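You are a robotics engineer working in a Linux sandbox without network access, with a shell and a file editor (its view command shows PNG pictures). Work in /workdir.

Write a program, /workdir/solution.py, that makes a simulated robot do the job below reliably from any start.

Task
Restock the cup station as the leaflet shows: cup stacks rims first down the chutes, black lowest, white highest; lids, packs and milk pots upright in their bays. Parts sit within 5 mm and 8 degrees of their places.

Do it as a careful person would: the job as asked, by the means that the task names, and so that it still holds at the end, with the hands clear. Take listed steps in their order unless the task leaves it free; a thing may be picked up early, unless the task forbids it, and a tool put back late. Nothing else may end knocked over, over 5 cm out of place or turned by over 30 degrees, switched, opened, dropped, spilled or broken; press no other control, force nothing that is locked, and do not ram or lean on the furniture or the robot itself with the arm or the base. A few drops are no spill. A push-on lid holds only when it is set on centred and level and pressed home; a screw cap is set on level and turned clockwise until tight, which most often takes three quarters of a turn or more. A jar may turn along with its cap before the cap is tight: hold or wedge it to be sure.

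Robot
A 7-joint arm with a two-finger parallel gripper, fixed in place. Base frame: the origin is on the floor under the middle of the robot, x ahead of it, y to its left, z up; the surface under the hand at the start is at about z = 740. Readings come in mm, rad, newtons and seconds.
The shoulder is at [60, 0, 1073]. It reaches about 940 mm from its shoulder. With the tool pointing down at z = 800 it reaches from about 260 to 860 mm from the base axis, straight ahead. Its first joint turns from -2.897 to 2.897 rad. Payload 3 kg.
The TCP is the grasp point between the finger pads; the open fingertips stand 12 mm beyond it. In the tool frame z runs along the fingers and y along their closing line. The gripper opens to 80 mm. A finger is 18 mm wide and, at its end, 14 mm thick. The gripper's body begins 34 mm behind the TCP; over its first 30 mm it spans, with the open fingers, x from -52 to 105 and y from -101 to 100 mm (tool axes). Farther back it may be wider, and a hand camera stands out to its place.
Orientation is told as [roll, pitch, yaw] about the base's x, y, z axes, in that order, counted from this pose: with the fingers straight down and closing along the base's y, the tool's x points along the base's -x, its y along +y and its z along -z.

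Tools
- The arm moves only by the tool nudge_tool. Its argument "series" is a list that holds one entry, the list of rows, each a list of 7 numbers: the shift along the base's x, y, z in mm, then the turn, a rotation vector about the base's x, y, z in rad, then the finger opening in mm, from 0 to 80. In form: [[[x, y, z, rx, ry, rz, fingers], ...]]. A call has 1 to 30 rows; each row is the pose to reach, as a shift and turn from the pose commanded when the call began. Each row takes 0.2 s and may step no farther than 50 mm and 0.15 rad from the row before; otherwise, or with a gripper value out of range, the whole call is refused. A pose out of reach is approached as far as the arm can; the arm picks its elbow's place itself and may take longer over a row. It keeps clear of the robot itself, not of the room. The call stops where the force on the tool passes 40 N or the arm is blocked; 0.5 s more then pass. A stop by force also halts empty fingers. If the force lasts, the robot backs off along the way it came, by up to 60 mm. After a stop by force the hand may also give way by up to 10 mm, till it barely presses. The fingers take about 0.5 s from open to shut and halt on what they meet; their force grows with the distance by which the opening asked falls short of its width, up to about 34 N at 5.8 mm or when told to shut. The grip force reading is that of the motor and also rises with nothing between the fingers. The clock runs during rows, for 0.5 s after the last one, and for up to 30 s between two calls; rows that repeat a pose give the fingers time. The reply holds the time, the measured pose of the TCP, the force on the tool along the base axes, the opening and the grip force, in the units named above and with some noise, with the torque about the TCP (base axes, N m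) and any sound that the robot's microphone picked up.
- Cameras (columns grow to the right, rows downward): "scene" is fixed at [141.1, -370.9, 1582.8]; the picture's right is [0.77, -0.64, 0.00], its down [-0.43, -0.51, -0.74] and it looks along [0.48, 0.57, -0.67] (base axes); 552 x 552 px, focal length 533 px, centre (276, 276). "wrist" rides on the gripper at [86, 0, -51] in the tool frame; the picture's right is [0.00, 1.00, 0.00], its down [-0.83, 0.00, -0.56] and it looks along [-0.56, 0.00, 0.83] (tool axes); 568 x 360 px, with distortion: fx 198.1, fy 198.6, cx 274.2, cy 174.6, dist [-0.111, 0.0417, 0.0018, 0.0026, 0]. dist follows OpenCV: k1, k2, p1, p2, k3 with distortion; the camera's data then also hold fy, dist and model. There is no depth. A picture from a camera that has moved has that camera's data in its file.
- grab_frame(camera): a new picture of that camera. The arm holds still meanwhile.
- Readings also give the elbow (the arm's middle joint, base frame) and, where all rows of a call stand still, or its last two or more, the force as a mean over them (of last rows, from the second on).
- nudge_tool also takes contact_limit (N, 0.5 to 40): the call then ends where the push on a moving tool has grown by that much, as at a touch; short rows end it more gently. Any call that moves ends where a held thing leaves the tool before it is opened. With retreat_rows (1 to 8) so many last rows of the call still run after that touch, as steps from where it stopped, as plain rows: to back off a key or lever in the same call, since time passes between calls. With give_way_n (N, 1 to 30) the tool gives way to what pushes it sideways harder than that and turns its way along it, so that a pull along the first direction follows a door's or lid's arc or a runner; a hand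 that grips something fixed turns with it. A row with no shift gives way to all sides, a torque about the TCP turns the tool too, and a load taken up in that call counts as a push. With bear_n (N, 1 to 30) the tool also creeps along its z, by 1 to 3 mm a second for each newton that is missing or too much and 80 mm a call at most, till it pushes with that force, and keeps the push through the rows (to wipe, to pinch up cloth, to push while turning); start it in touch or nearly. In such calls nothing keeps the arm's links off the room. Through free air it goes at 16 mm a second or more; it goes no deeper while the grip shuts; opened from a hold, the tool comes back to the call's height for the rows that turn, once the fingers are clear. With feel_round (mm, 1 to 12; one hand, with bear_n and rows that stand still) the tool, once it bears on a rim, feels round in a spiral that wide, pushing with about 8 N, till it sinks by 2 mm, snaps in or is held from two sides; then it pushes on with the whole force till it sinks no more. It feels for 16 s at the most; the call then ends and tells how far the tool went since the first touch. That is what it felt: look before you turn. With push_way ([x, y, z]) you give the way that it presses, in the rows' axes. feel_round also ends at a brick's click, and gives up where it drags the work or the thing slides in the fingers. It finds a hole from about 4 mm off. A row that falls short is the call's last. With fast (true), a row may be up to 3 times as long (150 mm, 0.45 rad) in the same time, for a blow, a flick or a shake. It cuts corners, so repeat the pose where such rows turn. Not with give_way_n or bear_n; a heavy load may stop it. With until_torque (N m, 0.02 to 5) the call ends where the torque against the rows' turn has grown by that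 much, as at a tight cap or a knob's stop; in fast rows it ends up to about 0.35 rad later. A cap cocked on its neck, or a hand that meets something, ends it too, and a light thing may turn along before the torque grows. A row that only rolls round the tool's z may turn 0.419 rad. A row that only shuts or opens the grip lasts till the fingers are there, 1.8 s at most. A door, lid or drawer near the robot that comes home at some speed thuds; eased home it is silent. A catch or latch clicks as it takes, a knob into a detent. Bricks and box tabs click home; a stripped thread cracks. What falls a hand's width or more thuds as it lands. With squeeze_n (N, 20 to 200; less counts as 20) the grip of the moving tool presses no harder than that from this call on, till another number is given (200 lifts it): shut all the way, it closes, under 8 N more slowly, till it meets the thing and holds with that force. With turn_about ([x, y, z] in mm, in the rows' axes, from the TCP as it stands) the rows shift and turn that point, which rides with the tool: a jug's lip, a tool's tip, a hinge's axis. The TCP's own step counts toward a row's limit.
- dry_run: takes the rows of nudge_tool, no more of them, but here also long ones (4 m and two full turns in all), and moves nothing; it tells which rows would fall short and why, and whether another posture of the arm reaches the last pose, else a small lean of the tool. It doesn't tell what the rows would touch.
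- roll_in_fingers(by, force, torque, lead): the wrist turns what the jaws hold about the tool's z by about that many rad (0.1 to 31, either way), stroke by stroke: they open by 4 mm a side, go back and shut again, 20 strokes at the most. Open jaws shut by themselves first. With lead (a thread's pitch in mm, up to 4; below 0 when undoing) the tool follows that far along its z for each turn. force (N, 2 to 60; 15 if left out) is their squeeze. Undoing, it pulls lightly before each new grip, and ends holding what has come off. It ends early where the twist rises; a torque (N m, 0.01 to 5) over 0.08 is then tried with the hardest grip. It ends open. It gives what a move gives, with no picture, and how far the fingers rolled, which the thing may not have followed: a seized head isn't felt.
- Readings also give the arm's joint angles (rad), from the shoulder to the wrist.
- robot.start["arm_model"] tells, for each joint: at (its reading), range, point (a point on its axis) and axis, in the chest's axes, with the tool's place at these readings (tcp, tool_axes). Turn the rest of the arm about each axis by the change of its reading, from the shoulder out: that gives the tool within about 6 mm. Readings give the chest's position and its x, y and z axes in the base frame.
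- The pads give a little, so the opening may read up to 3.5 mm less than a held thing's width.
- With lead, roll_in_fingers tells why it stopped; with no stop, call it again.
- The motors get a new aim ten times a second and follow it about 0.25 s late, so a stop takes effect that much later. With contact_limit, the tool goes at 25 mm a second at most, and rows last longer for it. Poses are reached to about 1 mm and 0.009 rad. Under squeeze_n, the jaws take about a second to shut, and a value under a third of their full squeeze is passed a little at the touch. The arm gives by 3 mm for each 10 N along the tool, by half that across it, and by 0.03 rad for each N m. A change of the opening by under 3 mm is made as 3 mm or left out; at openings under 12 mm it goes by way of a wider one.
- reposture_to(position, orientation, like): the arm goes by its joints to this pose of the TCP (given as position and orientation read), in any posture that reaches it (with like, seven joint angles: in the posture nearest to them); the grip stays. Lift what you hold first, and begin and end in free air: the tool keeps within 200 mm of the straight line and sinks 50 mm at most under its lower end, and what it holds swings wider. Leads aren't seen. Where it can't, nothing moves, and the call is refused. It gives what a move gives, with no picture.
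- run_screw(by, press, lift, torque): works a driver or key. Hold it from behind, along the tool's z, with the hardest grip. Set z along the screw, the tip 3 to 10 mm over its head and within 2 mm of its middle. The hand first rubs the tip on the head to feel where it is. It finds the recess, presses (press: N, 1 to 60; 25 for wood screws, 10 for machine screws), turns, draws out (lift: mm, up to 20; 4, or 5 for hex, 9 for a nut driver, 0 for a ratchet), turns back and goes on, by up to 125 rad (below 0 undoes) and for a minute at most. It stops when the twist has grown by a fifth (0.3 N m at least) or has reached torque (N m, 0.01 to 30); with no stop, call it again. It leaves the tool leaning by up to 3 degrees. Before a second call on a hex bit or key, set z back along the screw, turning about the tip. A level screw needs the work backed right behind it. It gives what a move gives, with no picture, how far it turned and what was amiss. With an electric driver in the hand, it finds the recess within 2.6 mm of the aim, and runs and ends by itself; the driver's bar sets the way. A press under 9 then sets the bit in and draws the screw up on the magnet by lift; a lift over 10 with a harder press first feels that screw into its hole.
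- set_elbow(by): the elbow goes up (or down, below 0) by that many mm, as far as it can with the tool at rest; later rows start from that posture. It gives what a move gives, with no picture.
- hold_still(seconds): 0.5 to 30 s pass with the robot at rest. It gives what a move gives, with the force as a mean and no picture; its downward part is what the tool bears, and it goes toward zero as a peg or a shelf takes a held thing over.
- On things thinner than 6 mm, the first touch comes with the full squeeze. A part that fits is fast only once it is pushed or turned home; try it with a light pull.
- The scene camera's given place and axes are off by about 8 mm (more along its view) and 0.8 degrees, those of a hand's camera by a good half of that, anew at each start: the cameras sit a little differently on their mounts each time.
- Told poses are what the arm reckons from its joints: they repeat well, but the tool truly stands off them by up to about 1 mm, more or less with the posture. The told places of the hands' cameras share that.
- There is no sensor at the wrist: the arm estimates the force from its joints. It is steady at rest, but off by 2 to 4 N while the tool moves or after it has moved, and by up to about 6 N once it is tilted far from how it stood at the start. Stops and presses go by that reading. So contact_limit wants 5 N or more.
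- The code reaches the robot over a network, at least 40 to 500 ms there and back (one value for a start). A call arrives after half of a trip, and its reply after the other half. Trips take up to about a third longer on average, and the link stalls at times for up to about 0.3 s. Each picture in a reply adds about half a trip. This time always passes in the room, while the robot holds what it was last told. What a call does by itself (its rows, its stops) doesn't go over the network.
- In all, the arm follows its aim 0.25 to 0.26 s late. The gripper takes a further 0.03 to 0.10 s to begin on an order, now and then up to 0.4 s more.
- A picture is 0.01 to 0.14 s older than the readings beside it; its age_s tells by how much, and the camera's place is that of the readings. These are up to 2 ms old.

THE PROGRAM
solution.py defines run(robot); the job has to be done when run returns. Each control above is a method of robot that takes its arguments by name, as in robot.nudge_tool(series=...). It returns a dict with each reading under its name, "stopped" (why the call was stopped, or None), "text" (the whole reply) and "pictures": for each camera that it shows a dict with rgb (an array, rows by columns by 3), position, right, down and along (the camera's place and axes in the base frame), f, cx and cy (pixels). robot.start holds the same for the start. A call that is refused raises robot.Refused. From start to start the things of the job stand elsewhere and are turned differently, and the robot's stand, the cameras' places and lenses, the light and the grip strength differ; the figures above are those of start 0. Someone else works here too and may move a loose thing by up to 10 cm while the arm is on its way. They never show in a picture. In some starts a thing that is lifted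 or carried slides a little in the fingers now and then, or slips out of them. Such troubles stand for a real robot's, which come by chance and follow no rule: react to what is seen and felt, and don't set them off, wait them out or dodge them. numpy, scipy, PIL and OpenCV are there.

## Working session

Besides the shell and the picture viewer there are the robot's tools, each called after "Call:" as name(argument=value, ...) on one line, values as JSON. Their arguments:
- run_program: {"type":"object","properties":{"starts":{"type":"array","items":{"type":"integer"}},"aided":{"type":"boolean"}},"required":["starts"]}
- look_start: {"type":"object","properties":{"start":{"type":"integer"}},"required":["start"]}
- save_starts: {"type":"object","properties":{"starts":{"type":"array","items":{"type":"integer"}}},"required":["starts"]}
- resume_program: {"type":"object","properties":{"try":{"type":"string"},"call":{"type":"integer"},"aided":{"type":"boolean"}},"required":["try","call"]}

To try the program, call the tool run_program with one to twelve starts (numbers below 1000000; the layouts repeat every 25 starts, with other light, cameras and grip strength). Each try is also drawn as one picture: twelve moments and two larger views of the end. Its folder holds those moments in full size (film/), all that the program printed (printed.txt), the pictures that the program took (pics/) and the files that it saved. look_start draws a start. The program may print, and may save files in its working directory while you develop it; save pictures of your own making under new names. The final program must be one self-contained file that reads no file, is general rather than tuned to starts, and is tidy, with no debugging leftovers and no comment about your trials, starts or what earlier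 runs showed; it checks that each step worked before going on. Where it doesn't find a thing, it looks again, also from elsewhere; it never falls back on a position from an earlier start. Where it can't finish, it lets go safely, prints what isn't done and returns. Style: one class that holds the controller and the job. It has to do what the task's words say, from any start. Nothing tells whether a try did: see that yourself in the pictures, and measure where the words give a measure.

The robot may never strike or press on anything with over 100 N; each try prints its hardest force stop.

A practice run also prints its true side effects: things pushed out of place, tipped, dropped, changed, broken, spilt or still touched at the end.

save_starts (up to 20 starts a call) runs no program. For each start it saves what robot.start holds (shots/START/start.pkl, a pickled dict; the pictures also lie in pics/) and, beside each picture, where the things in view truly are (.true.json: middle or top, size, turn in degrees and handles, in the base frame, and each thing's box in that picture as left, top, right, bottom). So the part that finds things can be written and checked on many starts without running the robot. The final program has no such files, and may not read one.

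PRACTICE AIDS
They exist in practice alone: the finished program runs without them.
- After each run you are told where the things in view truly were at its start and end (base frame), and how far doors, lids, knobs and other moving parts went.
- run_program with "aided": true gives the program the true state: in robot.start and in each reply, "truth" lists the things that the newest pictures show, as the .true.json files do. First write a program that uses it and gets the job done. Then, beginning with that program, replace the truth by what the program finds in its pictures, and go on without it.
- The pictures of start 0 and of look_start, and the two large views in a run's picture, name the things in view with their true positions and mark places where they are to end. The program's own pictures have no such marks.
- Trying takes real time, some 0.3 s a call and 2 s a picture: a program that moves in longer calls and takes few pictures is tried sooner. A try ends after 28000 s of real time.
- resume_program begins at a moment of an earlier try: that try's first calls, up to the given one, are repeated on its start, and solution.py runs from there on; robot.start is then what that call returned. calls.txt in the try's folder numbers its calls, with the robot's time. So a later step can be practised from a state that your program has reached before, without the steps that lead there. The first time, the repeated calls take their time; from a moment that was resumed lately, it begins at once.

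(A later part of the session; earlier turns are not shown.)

```bash
cd /workdir && ls && cat build.sh && wc -l src/*.py && cat src/a_head.py src/b_model.py
```

```text
base.py
build.sh
cal.pkl
cal5.npy
cal6.npy
col.py
core.py
dev1.py
dev2.py
devbase.py
ex1.py
ex2.py
ex3.py
ex4.py
exlib.py
g0.py
kin.py
m1.py
mont.py
o1.py
o10.py
o11.py
o12.py
o2.py
o3.py
o4.py
o5.py
o6.py
o7.py
o8.py
o9.py
off.py
p1.py
p2.py
p3.py
p4.py
p5.py
p6.py
p7.py
p8.py
p9.py
par.sh
pics
q1.py
q10.py
q11.py
q12.py
q2.py
q3.py
q4.py
q5.py
q6.py
q7.py
q8.py
q9.py
runp1.sh
runs
shots
solution.py
src
start0
t1.py
t2.py
t3.py
t4.py
t5.py
t6.py
t7.py
t8.py
tl.py
v
#!/bin/bash
# usage: build.sh [dev files...]
cd /workdir; cat src/[a-y]_*.py > core.py
if [ $# -gt 0 ]; then cat core.py "$@" > solution.py; fi
  168 src/a_head.py
  142 src/b_model.py
  172 src/c_cam.py
  123 src/d_arm.py
  127 src/e_path.py
  104 src/f_station.py
  162 src/g_parts.py
  131 src/h_plan.py
  104 src/i_hand.py
 1233 total
"""Restocks the cup station as its leaflet shows.

The hand camera finds the station and the parts. Each part is then picked and
put in its place along paths that are checked against a model of the table,
and each step is verified by a picture or by the readings of the gripper.

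Lengths are in mm and poses are 4 x 4 matrices. The station's frame lies on the
table under its middle, with x to the right, y to the back and z up; a part's
frame lies in the middle of its foot.
"""
from itertools import product
from types import SimpleNamespace as Record

import cv2
import numpy as np
from numpy.linalg import inv, norm
from scipy.ndimage import gaussian_filter1d, map_coordinates
from scipy.optimize import least_squares
from scipy.sparse.csgraph import dijkstra
from scipy.spatial import ConvexHull
from scipy.spatial.transform import Rotation

X, Y, Z = np.eye(3)
DEG = np.pi / 180


def pose(shift=(0, 0, 0), turn=(0, 0, 0)):
    """Poses from shifts and rotation vectors."""
    shift, turn = np.broadcast_arrays(np.asarray(shift, float), np.asarray(turn, float))
    result = np.zeros(shift.shape[:-1] + (4, 4))
    rotation = Rotation.from_rotvec(np.array(turn).reshape(-1, 3))
    result[..., :3, :3] = rotation.as_matrix().reshape(shift.shape + (3,))
    result[..., :3, 3] = shift
    result[..., 3, 3] = 1
    return result


def spin(axis, degrees):
    """Poses that turn about an axis."""
    return pose(turn=np.multiply.outer(np.multiply(degrees, DEG), axis))


def carry(frames, points):
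    """Points of a frame, or of several frames, in the parent's axes."""
    points = np.asarray(points, float)
    return points @ frames[..., :3, :3].swapaxes(-1, -2) + frames[..., None, :3, 3]


def difference(start, end):
    """The shift and the rotation vector that lead from one pose to another."""
    turn = end[..., :3, :3] @ start[..., :3, :3].swapaxes(-1, -2)
    axis = turn[..., [2, 0, 1], [1, 2, 0]] - turn[..., [1, 2, 0], [2, 0, 1]]
    angle = np.arctan2(norm(axis, axis=-1), np.einsum("...ii", turn) - 1)
    return end[..., :3, 3] - start[..., :3, 3], unit(axis) * angle[..., None]


def unit(vectors):
    return vectors / (norm(vectors, axis=-1, keepdims=True) + 1e-12)


def lattice(xs, ys, zs):
    return np.array(list(product(xs, ys, zs)), float)


def ring(radius, z, count=16):
    angles = np.arange(count) * 2 * np.pi / count
    return np.c_[radius * np.cos(angles), radius * np.sin(angles), np.full(count, z)]


def bounded(corners, planes):
    return Record(corners=corners, planes=planes, low=corners.min(0), high=corners.max(0))


def solid(*corners):
    """The convex solid round some points; bevel planes make distances true at its edges."""
    corners = np.vstack(corners)
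    bevels = unit(np.delete(lattice(*[(-1, 0, 1)] * 3), 13, axis=0))
    normals = np.unique(np.vstack([ConvexHull(corners).equations[:, :3], bevels]).round(6), axis=0)
    return bounded(corners, np.c_[normals, -(corners @ normals.T).max(0)])


def block(xs, ys, zs):
    return solid(lattice(xs, ys, zs))


def moved(frame, solids):
    back = inv(frame)
    return [bounded(carry(frame, s.corners), s.planes @ back) for s in solids]


def skin(solids, step):
    """Points that cover the surface of some solids."""
    points = []
    for s in solids:
        for a, b, c in s.corners[ConvexHull(s.corners).simplices]:
            n = int(max(norm(b - a), norm(c - a), norm(c - b)) / step * 2) + 1
            u, v = np.mgrid[:n + 1, :n + 1].reshape(2, -1, 1) / n
            points.append((a + u * (b - a) + v * (c - a))[(u + v)[:, 0] < 1.001])
    points = np.vstack([s.corners for s in solids] + points)
    return points[np.unique((points / step).round(), axis=0, return_index=True)[1]]


def clearance(points, solids, limit):
    """For each set of points, how far it stays from the solids, up to a limit."""
    least = np.full(len(points), float(limit))
    points = np.ascontiguousarray(points.transpose(2, 0, 1), np.float32)
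    low, high = points.min(2).T, points.max(2).T
    for s in solids:
        floor, top = np.float32(s.low - limit), np.float32(s.high + limit)
        sets = np.flatnonzero(((high > floor) & (low < top)).all(1) & (least > -5))
        if len(sets):
            near = points[:, sets]
            rows, columns = np.nonzero(((near > floor[:, None, None]) & (near < top[:, None, None])).all(0))
            planes = np.float32(s.planes)
            gaps = (planes[:, :3] @ near[:, rows, columns] + planes[:, 3:]).max(0)
            np.minimum.at(least, sets[rows], gaps.astype(float))
    return least


def hidden(eye, points, solids):
    """Which of the points a solid hides from the eye."""
    result = np.zeros(len(points), bool)
    low, high = np.vstack([points, eye]).min(0), np.vstack([points, eye]).max(0)
    for s in solids:
        if (s.low > high).any() or (s.high < low).any():
            continue
        start = s.planes @ np.r_[eye, 1]
        rate = (points - eye) @ s.planes[:, :3].T + 1e-9
        cross = -start / rate
        enter = np.where(rate < 0, cross, 0).max(1)
        leave = np.where(rate > 0, cross, 1).min(1)
        result |= enter < np.minimum(leave, 0.985)
    return result


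def sample(image, pixels):
    """The values of a picture between its pixels."""
    if image.ndim == 3:
        return np.stack([sample(image[..., k], pixels) for k in range(image.shape[2])], -1)
    return map_coordinates(image, [pixels[..., 1], pixels[..., 0]], order=1, mode="nearest")


def edge(corners, contrast=0, step=4.0, closed=True):
    """Samples along a line that has its inside on the left, as seen by the camera.

    Each row holds a point, the line's direction and the contrast: 1 where the
    inside is the lighter, -1 where it is the darker and 0 where it may be either.
    """
    corners = np.asarray(corners, float)
    if closed:
        corners = np.vstack([corners, corners[:1]])
    legs = np.diff(corners, axis=0)
    ends = np.cumsum(norm(legs, axis=1))
    count = max(2, int(ends[-1] / step))
    along = (np.arange(count) + 0.5) * ends[-1] / count
    leg = np.searchsorted(ends, along)
    way = unit(legs[leg])
    return np.c_[corners[leg + 1] - way * (ends[leg] - along)[:, None], way, np.full(count, contrast)]


def silhouette(corners, eye, contrast=0, step=4.0):
    """The outline of a convex body as seen from a point."""
    ahead = unit(corners.mean(0) - eye)
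    right = unit(np.cross(ahead, (0.1, 0.2, 1)))
    rays = corners - eye
    flat = rays @ np.array([right, np.cross(right, ahead)]).T / np.maximum(rays @ ahead, 1)[:, None]
    return edge(corners[ConvexHull(flat).vertices], contrast, step)


TABLE = 740.0
AMPLE_ROOM, LEAST_ROOM = 12, 2
PICK_GAP, RELEASE_GAP = 16, 7
LIKENESS = 0.3
SAG = 0.22
PROBES = ((0, 0, 0), (0, 0, 0), (1.5, 0, 0), (-1.5, 0, 0), (0, 1.5, 0), (0, -1.5, 0))
DOWN = spin(Y, 180)
LEVERS = np.array([600, 600, 450, 450, 250, 250, 100])

# The hand, in the tool's frame.
CAMERA = np.array([86.0, 0, -51])
PADS = pose(8 * Z)
FINGER = [block((-9, 9), (0, 14), (-7, 12)),
          solid(lattice((-9, 9), (0, 14), [-7]), lattice((-10.5, 10.5), (8, 26), (-24, -35)))]
PALM = [solid(lattice((-18, 18), (-94, 94), [-35]), lattice((-21, 21), (-101, 101), [-46]),
              lattice((-27, 27), (-103, 103), [-75]), lattice((-32, 32), (-100, 103), [-115])),
        block((-52, -26), (-16, 16), (-82, -46)),
        solid(lattice((78, 98), (-15, 15), [-44]), lattice((68, 106), (-15, 15), [-60]),
              lattice((50, 102), (-15, 15), [-80]), lattice((28, 50), (-6, 6), [-100])),
        block((-35, 35), (-92, -30), (-145, -110)),
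        solid(ring(46, -98), ring(46, -285))]
FINGER_POINTS = skin(FINGER, 5)
PALM_POINTS = np.vstack([skin(PALM[:3], 9), skin(PALM[3:], 22)])

# The station.
TOWER_FACES = (-206.2, -141.4, 141.4, 206.2)
TOWER_SIDE = ((-102.4, 8), (-102.2, 81), (-92.4, 89), (-41.8, 98.7), (-35.3, 106),
              (-53.8, 128.6), (-44.5, 137), (4.7, 146), (13, 154.3),
              (-6.4, 176.4), (3.4, 185), (52.2, 193.6), (108.8, 147.7), (108.7, 8))
TIERS = (TOWER_SIDE[:4] + ((108.7, 99), (108.7, 8)),
         TOWER_SIDE[5:8] + ((108.8, 147.7), (108.7, 50), (12, 50)),
         TOWER_SIDE[9:13] + ((60, 100),))
TOWERS = [solid([(x, y, z) for x in faces for y, z in tier])
          for faces in (TOWER_FACES[:2], TOWER_FACES[2:]) for tier in TIERS]
PLATE_TOP = 20.2
PLATE = block((-105, 105), (-108.3, -62.5), (0, PLATE_TOP))
PACK_BAYS = block((-105.5, 105.5), (10.5, 63), (0, 76.5))
LID_BAYS = ([block((x - 1.2, x + 1.2), (-60, 11), (0, 36.5)) for x in (-104, -34.6, 34.6, 104)]
            + [block((-105, 105), (-60, -57.5), (0, 36.5))])
FOOT = block((-208.8, 208.8), (-112, 109), (0, 7.4))
STATION = TOWERS + [PACK_BAYS, PLATE, FOOT] + LID_BAYS
WELL_RADIUS = 17.1
WELLS = lattice((-74.85, -24.95, 24.95, 74.85), [-85.9], [PLATE_TOP])


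# The shelf with the leaflet, from the middle of its front edge, and the walls round the table.
SHELF_BOARD = block((-226, 226), (0, 190), (88.5, 103.5))
LEAFLET = np.array([(-210, 21, 104), (210, 21, 104), (210, 168, 362), (-210, 168, 362)], float)
SHELF = [SHELF_BOARD, solid(LEAFLET, LEAFLET * (1, 0, 1) + 190 * Y)]
SHELF += [block((x - 8, x + 8), (8, 190), (0, 89)) for x in (-200, 200)]
WALLS = [block((-900, 900), (300, 600), (0, 1200)),
         block((-1000, -690), (-300, 600), (0, 1200)), block((690, 1000), (-300, 600), (0, 1200))]

# Paints: ranges of lightness and of warmth (red less blue), both against the table's colour.
BLACK = (0, 0.24, -0.45, 0.3)
BROWN = (0.18, 0.55, 0.4, 0.85)
WHITE = (0.5, 3, -0.17, 0.15)
GREY = (0.28, 1.2, -0.17, 0.22)
WOOD = (0.28, 1.0, 0.17, 0.58)
YELLOW = (0.15, 0.8, 0.6, 2)
GOLD = (0, 0.55, 0.3, 2)
NAVY = (0, 0.55, -3, -0.35)
BLUE = (0.35, 3, -2, -0.2)


def turned(*profile):
    """A round solid from pairs of radius and height."""
    return solid(*(ring(radius, z, 36) for radius, z in profile))


def facing(points, normals):
    """A patch of surface: rows of a point and its normal."""
    return np.c_[points, unit(np.broadcast_to(normals, points.shape))]


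def band(radius, *heights):
    points = np.vstack([ring(radius, z) for z in heights])
    return facing(points, points * (1, 1, 0) / radius + 0.1 * Z)


CUP = Record(name="cup stack", height=135.5, width=44, taper=0.214, disc=(19.1, 135.5),
             solids=[solid(ring(28.6, 0), ring(28.6, 70), ring(19.5, 135.5))],
             bodies=[turned((28, 0), (28, 68)), turned((26.2, 69), (19.1, 135.5))],
             marks=[ring(19.1, 135.5, 36)])
LID = Record(name="lid stack", height=45.5, width=61, taper=0, disc=(25.5, 45),
             solids=[solid(ring(31, 0), ring(31, 39), ring(25.5, 45.5))],
             bodies=[turned((30.2, 0), (30.4, 38)), turned((26.9, 39), (25, 45.5))],
             marks=[ring(25, 45.5, 36)])
POT = Record(name="pot", height=26, width=38, taper=0, disc=(16.7, 25.9),
             solids=[solid(ring(14, 0), ring(19.4, 22), ring(19.4, 26))],
             bodies=[turned((14.1, 0), (17.3, 24.5)), turned((18.7, 25.2), (18.8, 26))],
             marks=[ring(16.75, 26, 36)])
BOX = block((-14.25, 14.25), (-21.65, 21.65), (0, 58))
FILLING = block((-11.5, 11.5), (-18.5, 18.5), (58, 99))
PACK = Record(name="pack", height=99, width=37, taper=0, disc=None, solids=[BOX, FILLING],
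              bodies=[BOX, FILLING], marks=[BOX.corners[[1, 5, 7, 3]]])
BOX_SIDES = np.vstack([facing(lattice([14.5 * side], (-14, 0, 14), (12, 26, 40)), side * X) for side in (-1, 1)]
                      + [facing(lattice((-8, 0, 8), [22 * side], (8, 16, 24)), side * Y) for side in (-1, 1)])
FILLING_CORE = facing(lattice((-5, 5), (-9, 0, 9), (68, 80)), 0 * Z)
LID_FACES = np.vstack([facing(ring(19, 45.5), Z), band(30.5, 20)])
for shape in (CUP, LID, POT, PACK):
    shape.points = skin(shape.solids, 10)


def sort(name, kind, count, patches, ragged=False):
    """A sort of part; the outline of a ragged filling tells nothing."""
    return Record(name=f"{name} {kind.name}", kind=kind, count=count, patches=patches,
                  outlined=kind.bodies[:1] if ragged else kind.bodies)


CUPS = [sort(name, CUP, 2, [(band(23, 90, 105, 120), paint), (facing(ring(9, 135), Z), WHITE)])
        for name, paint in (("black", BLACK), ("brown", BROWN), ("white", WHITE))]
PACKS = [sort("stirrer", PACK, 2, [(BOX_SIDES, GREY), (FILLING_CORE, WOOD)]),
         sort("sugar", PACK, 2, [(BOX_SIDES, YELLOW), (FILLING_CORE, GOLD)], ragged=True),
         sort("coffee", PACK, 2, [(BOX_SIDES, NAVY), (FILLING_CORE, NAVY)], ragged=True)]
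LIDS = [sort("black", LID, 2, [(LID_FACES, BLACK)]), sort("white", LID, 1, [(LID_FACES, WHITE)])]
MILK = sort("milk", POT, 4, [(facing(ring(13, 26), Z), BLUE)])
SORTS = CUPS + PACKS + LIDS + [MILK]

# How each kind is handled: the levels at which it may be held, the leans of the hand, its turns
# about its own axis, how deep its place is, and the poses over its seat at which it is let go.
ROUND = np.arange(0, 360, 6)
HANDLING = {
    CUP.name: Record(levels=(110, 122), leans=(0, 15, 30, 45, -15, -30, 60, 75), turns=ROUND, depth=100,
                     releases=[(0, pose((0, 3.2, 2)))]),
    PACK.name: Record(levels=(74, 86), leans=(0, 10, -10, 20, -20, 32, -32), turns=(0, 180), depth=25,
                      releases=[(0, pose(Z))]),
    LID.name: Record(levels=(35,), leans=(0, -20, 20, -30, 30, 45), turns=ROUND, depth=29,
                     releases=[(0.2 * drop, pose(Z * drop)) for drop in (8, 15, 20, 24, 28)]
                     + [(5 + 0.15 * norm(slant), pose(28.5 * Z, DEG * np.array(slant)) @ pose(-4.5 * Z))
                        for slant in ((8, 8, 0), (8, -8, 0), (11, 11, 0), (11, -11, 0))]),
    POT.name: Record(levels=(23,), leans=(0, 15, -15, 25, -25, 35, -35), turns=ROUND, depth=9,
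                     releases=[(0.4 * drop, pose(Z * drop)) for drop in (3, 6, 9, 12)])}

# What belongs where, in the leaflet's order.
SEATS = ([(cups, pose((x, y, z)) @ spin(X, 45) @ pose((0, 29.1, -99.7))) for x in (-173.8, 173.8)
          for cups, (y, z) in zip(CUPS, ((-102, 81), (-54, 129), (-6, 177)))]
         + [(PACKS[k // 2], pose(((k - 2.5) * 34.7, 36.7, 52))) for k in range(6)]
         + [(LIDS[x == 0], pose((x, -23.5, 8))) for x in (-69, 69, 0)]
         + [(MILK, pose((x, y, 11))) for x, y, _ in WELLS[[0, 3, 1, 2]]])
```

```bash
cd /workdir && cat src/c_cam.py src/d_arm.py
```

```text
class Setback(Exception):
    """A step did not work out."""


class Restocker:
    """The controller and the job."""

    def __init__(self, robot):
        self.robot = robot
        self.reading = robot.start
        self.opening = 80.0
        self.mount = np.eye(4)
        self.station = None
        self.shelf = []
        self.parts = []
        self.held = None
        self.slots = [Record(sort=sort, seat=seat, part=None) for sort, seat in SEATS]
        self.random = np.random.default_rng(0)
        self.learn_arm(robot.start)

    # ----- pictures -----

    def view(self, picture, on_hand=True):
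        """A picture with its camera and a mask of what the hand leaves free."""
        told = pose(picture["position"])
        axes = np.array([picture[name] for name in ("right", "down", "along")], float).T
        told[:3, :3] = Rotation.from_matrix(axes).as_matrix()
        rgb = np.asarray(picture["rgb"], np.float32)
        view = Record(rgb=rgb, grey=rgb.mean(2), told=told, on_hand=on_hand, tool=self.tool(),
                      focus=np.array([picture["f"], picture.get("fy", picture["f"])]),
                      centre=np.array([picture["cx"], picture["cy"]]),
                      lens=picture.get("dist", [0] * 5), tones=None,
                      free=np.ones(rgb.shape[:2], np.uint8))
        smooth = cv2.GaussianBlur(rgb, (0, 0), 0.9)
        view.smooth, view.slopes = smooth, np.stack(np.gradient(smooth, axis=(1, 0)), -1)
        view.grain = max(1.5, 2 * float(np.median(norm(view.slopes, axis=(2, 3)))))
        if on_hand:
            palm = block((-18, 21), (-101, 101), (-46, -35))
            for s in moved(view.tool, self.fingers(self.reading["grip_width"]) + [palm]):
                outline = cv2.convexHull(self.project(view, skin([s], 25)).astype(np.int32))
                cv2.fillConvexPoly(view.free, outline, 0)
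        view.free = cv2.erode(view.free, np.ones((9, 9) if on_hand else (3, 3)), borderValue=0)
        return view

    def look(self):
        if self.held:
            self.held.pose = self.tool() @ self.held.hold
        return self.view(self.robot.grab_frame(camera="wrist")["pictures"]["wrist"])

    def eye(self, view):
        """The camera's pose, with the measured error of its mount taken out."""
        return view.told @ self.mount if view.on_hand else view.told

    def project(self, view, points):
        eye = self.eye(view)
        local = (points - eye[:3, 3]) @ eye[:3, :3]
        x, y = np.moveaxis(np.clip(local[..., :2] / np.maximum(local[..., 2:], 1e-3), -4, 4), -1, 0)
        k1, k2, p1, p2, k3 = view.lens
        r = x * x + y * y
        gain = 1 + r * (k1 + r * (k2 + r * k3))
        bent = np.stack([x * gain + 2 * p1 * x * y + p2 * (r + 2 * x * x),
                         y * gain + 2 * p2 * x * y + p1 * (r + 2 * y * y)], -1)
        return bent * view.focus + view.centre

    def flatten(self, view, image, points):
        """The picture as it falls on a grid of points, and where it is valid."""
        pixels = self.project(view, points).astype(np.float32)
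        return (cv2.remap(image, pixels, None, cv2.INTER_LINEAR, borderMode=cv2.BORDER_REPLICATE),
                cv2.remap(view.free, pixels, None, cv2.INTER_NEAREST) > 0)

    @staticmethod
    def floor_grid(frame, xs, ys, z):
        """A level grid of points in a frame, with y along the rows."""
        return carry(frame, np.stack(np.broadcast_arrays(xs[None], ys[:, None], z), -1))

    @staticmethod
    def fingers(opening):
        return [s for side in (0, 180)
                for s in moved(spin(Z, side) @ pose(Y * opening / 2), FINGER)]

    # ----- matching models to pictures -----

    def cast(self, view, frames, edges):
        """Where edge samples fall in a picture, and the direction toward their inside."""
        pixels = self.project(view, carry(frames, edges[:, :3]))
        way = unit(self.project(view, carry(frames, edges[:, :3] + 0.3 * edges[:, 3:6])) - pixels)
        return pixels, way[..., ::-1] * (1, -1)

    @staticmethod
    def pick_pixels(image, pixels):
        columns = np.clip(pixels[..., 0] + 0.5, 0, image.shape[1] - 1).astype(int)
        rows = np.clip(pixels[..., 1] + 0.5, 0, image.shape[0] - 1).astype(int)
        return image[rows, columns]

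    def in_sight(self, view, points, solids):
        seen = self.pick_pixels(view.free, self.project(view, points)) > 0
        return seen & ~hidden(self.eye(view)[:3, 3], points, solids)

    def agreement(self, view, frames, edges):
        """For each pose of a model, how well each of its samples lies on an edge, up to 1."""
        pixels, inward = self.cast(view, frames, edges)
        slopes = self.pick_pixels(view.slopes, pixels)
        across = np.einsum("...cd,...d->...c", slopes, inward)
        power = (slopes ** 2).sum((-1, -2))
        fit = (across ** 2).sum(-1) / (power + 1e-9)
        score = (2 * fit - 1) * power / (power + view.grain ** 2)
        score = np.where(across.sum(-1) * edges[:, 6] < 0, np.minimum(score, 0), score)
        return np.maximum(score, -0.2) * self.pick_pixels(view.free, pixels)

    def seek(self, views, model, frame, trials):
        """Of some poses near a frame, the one at which a model's edges fit best, with its score."""
        total, count = np.zeros(len(trials)), 0
        for view in views:
            edges = model(view, frame)
            count += len(edges)
            for first in range(0, len(trials) if len(edges) else 0, 1000):
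                batch = slice(first, first + 1000)
                total[batch] += self.agreement(view, trials[batch], edges).sum(1)
        return total.max() / max(count, 20), trials[total.argmax()]

    def trace(self, view, frame, edges, reach):
        """The nearest edges in a picture: their pixels, normals and trust."""
        pixels, inward = self.cast(view, frame, edges)
        steps = np.arange(-reach - 0.5, reach + 0.51, 0.25)
        line = pixels[:, None] + steps[:, None] * inward[:, None]
        side = 0.8 * inward[:, None, ::-1] * (1, -1)
        profile = sum(sample(view.rgb, line + k * side) for k in (-1, 0, 1)) / 3
        slope = gaussian_filter1d(profile[:, 4:] - profile[:, :-4], 1.2, axis=1, mode="nearest")
        strength = norm(slope, axis=2) * (slope.sum(2) * edges[:, 6:] >= 0)
        peak = np.zeros(strength.shape, bool)
        peak[:, 1:-1] = (strength[:, 1:-1] > strength[:, :-2]) & (strength[:, 1:-1] >= strength[:, 2:])
        liking = peak * strength * np.exp(-(steps[2:-2] / reach) ** 2)
        best = np.clip(liking.argmax(1), 1, strength.shape[1] - 2)
        before, at, after = (strength[np.arange(len(best)), best + k] for k in (-1, 0, 1))
        offset = steps[best + 2] + 0.125 * (before - after) / np.minimum(before - 2 * at + after, -1e-6)
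        trust = peak.any(1) * np.clip(at / (3 * view.grain) - 0.4, 0, 1)
        return pixels + (offset * (trust > 0))[:, None] * inward, inward, trust

    def fit(self, views, model, place, slack, reaches=(4, 2.5, 1.5, 1.5)):
        """The numbers that lay a model's edges on those in the pictures.

        place(numbers) gives the model's pose, model(view, pose) its edges in sight, and
        slack how far each number may be expected to lie from zero.
        """
        slack = np.asarray(slack, float)
        numbers = np.zeros(len(slack))
        for reach in reaches:
            frame = place(numbers)
            matches = []
            for view in views:
                edges = model(view, frame)
                if len(edges):
                    matches.append((view, edges[:, :3], *self.trace(view, frame, edges, reach)))

            def misses(values):
                trial = place(values)
                gaps = [((self.project(view, carry(trial, points)) - pixels) * normals).sum(1)
                        for view, points, pixels, normals, _ in matches]
                return np.concatenate([*gaps, values / slack])

            trust = np.concatenate([*(match[4] for match in matches), np.ones(len(slack))])
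            for _ in range(5):
                miss = misses(numbers)
                rates = np.transpose([misses(numbers + step) - miss for step in np.diag(slack * 0.01)])
                weights = trust / (1 + (miss / (0.25 * reach)) ** 2)
                weights[-len(slack):] = 1
                normal = rates.T * weights
                numbers = numbers - np.linalg.solve(normal @ rates, normal @ miss) * slack * 0.01
        miss = misses(numbers)[:-len(slack)]
        return numbers, float((trust[:-len(slack)] * (np.abs(miss) < 0.8)).sum() / max(len(miss), 1))

    # ----- the arm -----

    def tool(self):
        """The measured pose of the tool."""
        turn = Rotation.from_euler("xyz", self.reading["orientation"]).as_rotvec()
        return pose(self.reading["position"], turn) @ DOWN

    def joints(self):
        return np.array(self.reading["joint angles"], float)

    def learn_arm(self, start):
        model = start["arm_model"]
        chest = pose(start["chest position"])
        chest[:3, :3] = np.array(start["chest axes"]).T
        tool = pose(model["tcp"], Rotation.from_matrix(np.array(model["tool_axes"]).T).as_rotvec())
        low, high = np.array(model["range"], float).T
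        points = carry(chest, model["point"])
        axes = unit(np.array(model["axis"]) @ chest[:3, :3].T)
        twists = np.zeros((7, 4, 4))
        twists[:, :3, :3] = np.cross(np.eye(3), axes[:, None])
        twists[:, :3, 3] = np.cross(points, axes)
        self.arm = Record(rest=np.array(model["at"]), low=low, high=high, tool=chest @ tool,
                          points=points, axes=axes, twists=twists)
        self.shoulder = points[1]

    def forward(self, joints):
        """The tool's poses and each joint's place and axis, for rows of joint angles."""
        arm, angles = self.arm, (joints - self.arm.rest)[..., None, None]
        links = np.eye(4) + np.sin(angles) * arm.twists + (1 - np.cos(angles)) * (arm.twists @ arm.twists)
        for k in range(1, 7):
            links[:, k] = links[:, k - 1] @ links[:, k]
        turns = links[..., :3, :3]
        points = (turns @ arm.points[..., None])[..., 0] + links[..., :3, 3]
        return links[:, 6] @ arm.tool, points, (turns @ arm.axes[..., None])[..., 0]

    def inverse(self, tools, joints, rounds=14):
        """Joint angles near given ones for some tool poses, and which of them are reached."""
        low, high = self.arm.low + 0.06, self.arm.high - 0.06
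        joints = first = np.clip(np.broadcast_to(joints, (len(tools), 7)), low, high)
        for left in range(rounds, 0, -1):
            reached, points, axes = self.forward(joints)
            shift, turn = difference(reached, tools)
            error = np.c_[shift / 300, turn]
            levers = np.cross(axes, reached[:, None, :3, 3] - points) / 300
            jacobian = np.concatenate([levers, axes], 2).swapaxes(1, 2)
            ease = np.clip(np.minimum(joints - low, high - joints) / 0.25, 0.02, 1)
            weighted = jacobian * (ease * [1, 1, 0.3, 1, 1, 1, 1])[:, None]
            wish = np.zeros_like(joints)
            if left > 9:
                wish += (np.maximum(low + 0.35 - joints, 0) - np.maximum(joints - high + 0.35, 0)) / 2
                wish[:, 2] += 0.15 * (first - joints)[:, 2]
            wanted = error[..., None] - jacobian @ wish[..., None]
            pull = np.linalg.solve(weighted @ jacobian.swapaxes(1, 2) + 3e-4 * np.eye(6), wanted)
            step = wish + (weighted.swapaxes(1, 2) @ pull)[..., 0]
            step /= np.maximum(1, 2 * np.abs(step).max(1, keepdims=True))
            joints = np.clip(joints + step, low, high)
        return joints, norm(error, axis=1) < 0.003

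    def postures(self, tools, elbow=0):
        """Joint angles for tool poses, with the elbow up, or out to one side and the wrist turned over."""
        wrist = tools[:, :3, 3] - 200 * tools[:, :3, 2] - self.shoulder
        seed = [-elbow, 0.7, 1.1 * elbow, 2.3, -2.2 * elbow, 0.8, 0] if elbow else [0, 0.3, 0, 1.9, 0, 0.9, 0]
        joints = np.tile(seed, (len(tools), 1))
        joints[:, 0] += np.arctan2(wrist[:, 1], wrist[:, 0])
        rest = inv(self.forward(joints)[0]) @ tools
        roll = np.arctan2(rest[:, 1, 0] - rest[:, 0, 1], rest[:, 0, 0] + rest[:, 1, 1])
        least = (self.arm.low[6] + self.arm.high[6]) / 2 - np.pi
        joints[:, 6] = (roll - least) % (2 * np.pi) + least
        return self.inverse(tools, joints, 30)

    def strain(self, joints):
        """How near the joints are to their limits: 0 when far, over 1 when too near."""
        spare = np.minimum(joints - self.arm.low, self.arm.high - joints).min(-1)
        return np.clip((0.4 - spare) / 0.3, 0, None)

    def heed(self, reading):
        """Takes in a reply, and notices when the load is gone."""
        self.reading, part = reading, self.held
        if part and ("left the tool" in str(reading["stopped"]) or reading["grip_width"] < 12):
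            self.held = None
            self.forget(part)
            raise Setback(f"the {part.sort.name} slipped out of the fingers")

    def send(self, rows, **options):
        rows = [[float(value) for value in row] + [float(self.opening)] for row in rows]
        self.heed(self.robot.nudge_tool(series=[rows], **options))

    def glide(self, goal, touch=None):
        """Moves the tool straight to a pose, till a touch if asked; tells whether it arrived."""
        shift, turn = difference(self.tool(), goal)
        stride = 5 if touch else 22 if self.held else 30
        count = int(np.clip(max(norm(shift) / stride, norm(turn) / 0.08), 0, 28)) + 2
        shares = np.arange(1, count + 1) / count
        if not touch:
            shares = (shares + (1 - np.cos(np.pi * shares)) / 2) / 2
        self.send(np.outer(shares, np.r_[shift, turn]), **({"contact_limit": touch} if touch else {}))
        return not self.reading["stopped"] and norm(difference(self.tool(), goal)[0]) < 3

    def settle(self, goal):
        """Takes out what is left between the measured pose and the goal."""
        for _ in range(4):
            shift, turn = difference(self.tool(), goal)
            if norm(shift) < 0.35 and norm(turn) < 0.003:
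                break
            self.glide(goal)

    def grip(self, opening):
        """Opens the fingers, or shuts them gently; returns the gap between them."""
        self.opening = opening
        self.send(np.zeros((2, 6)), squeeze_n=20)
        return self.reading["grip_width"]

    def swing(self, joints):
        """Moves by the joints, in legs short enough to keep to the checked way."""
        start = self.joints()
        legs = int(np.max(np.abs(joints - start) / [1.0, 0.8, 0.8, 1.2, 1.2, 1.2, 3.0])) + 1
        for via in np.linspace(start, joints, legs + 1)[1:]:
            tool = self.forward(via[None])[0][0]
            angles = Rotation.from_matrix((tool @ DOWN)[:3, :3]).as_euler("xyz")
            self.heed(self.robot.reposture_to(
                position=tool[:3, 3].tolist(), orientation=angles.tolist(), like=via.tolist()))
            if self.reading["stopped"]:
                raise Setback("the arm was stopped: " + str(self.reading["stopped"]))
```

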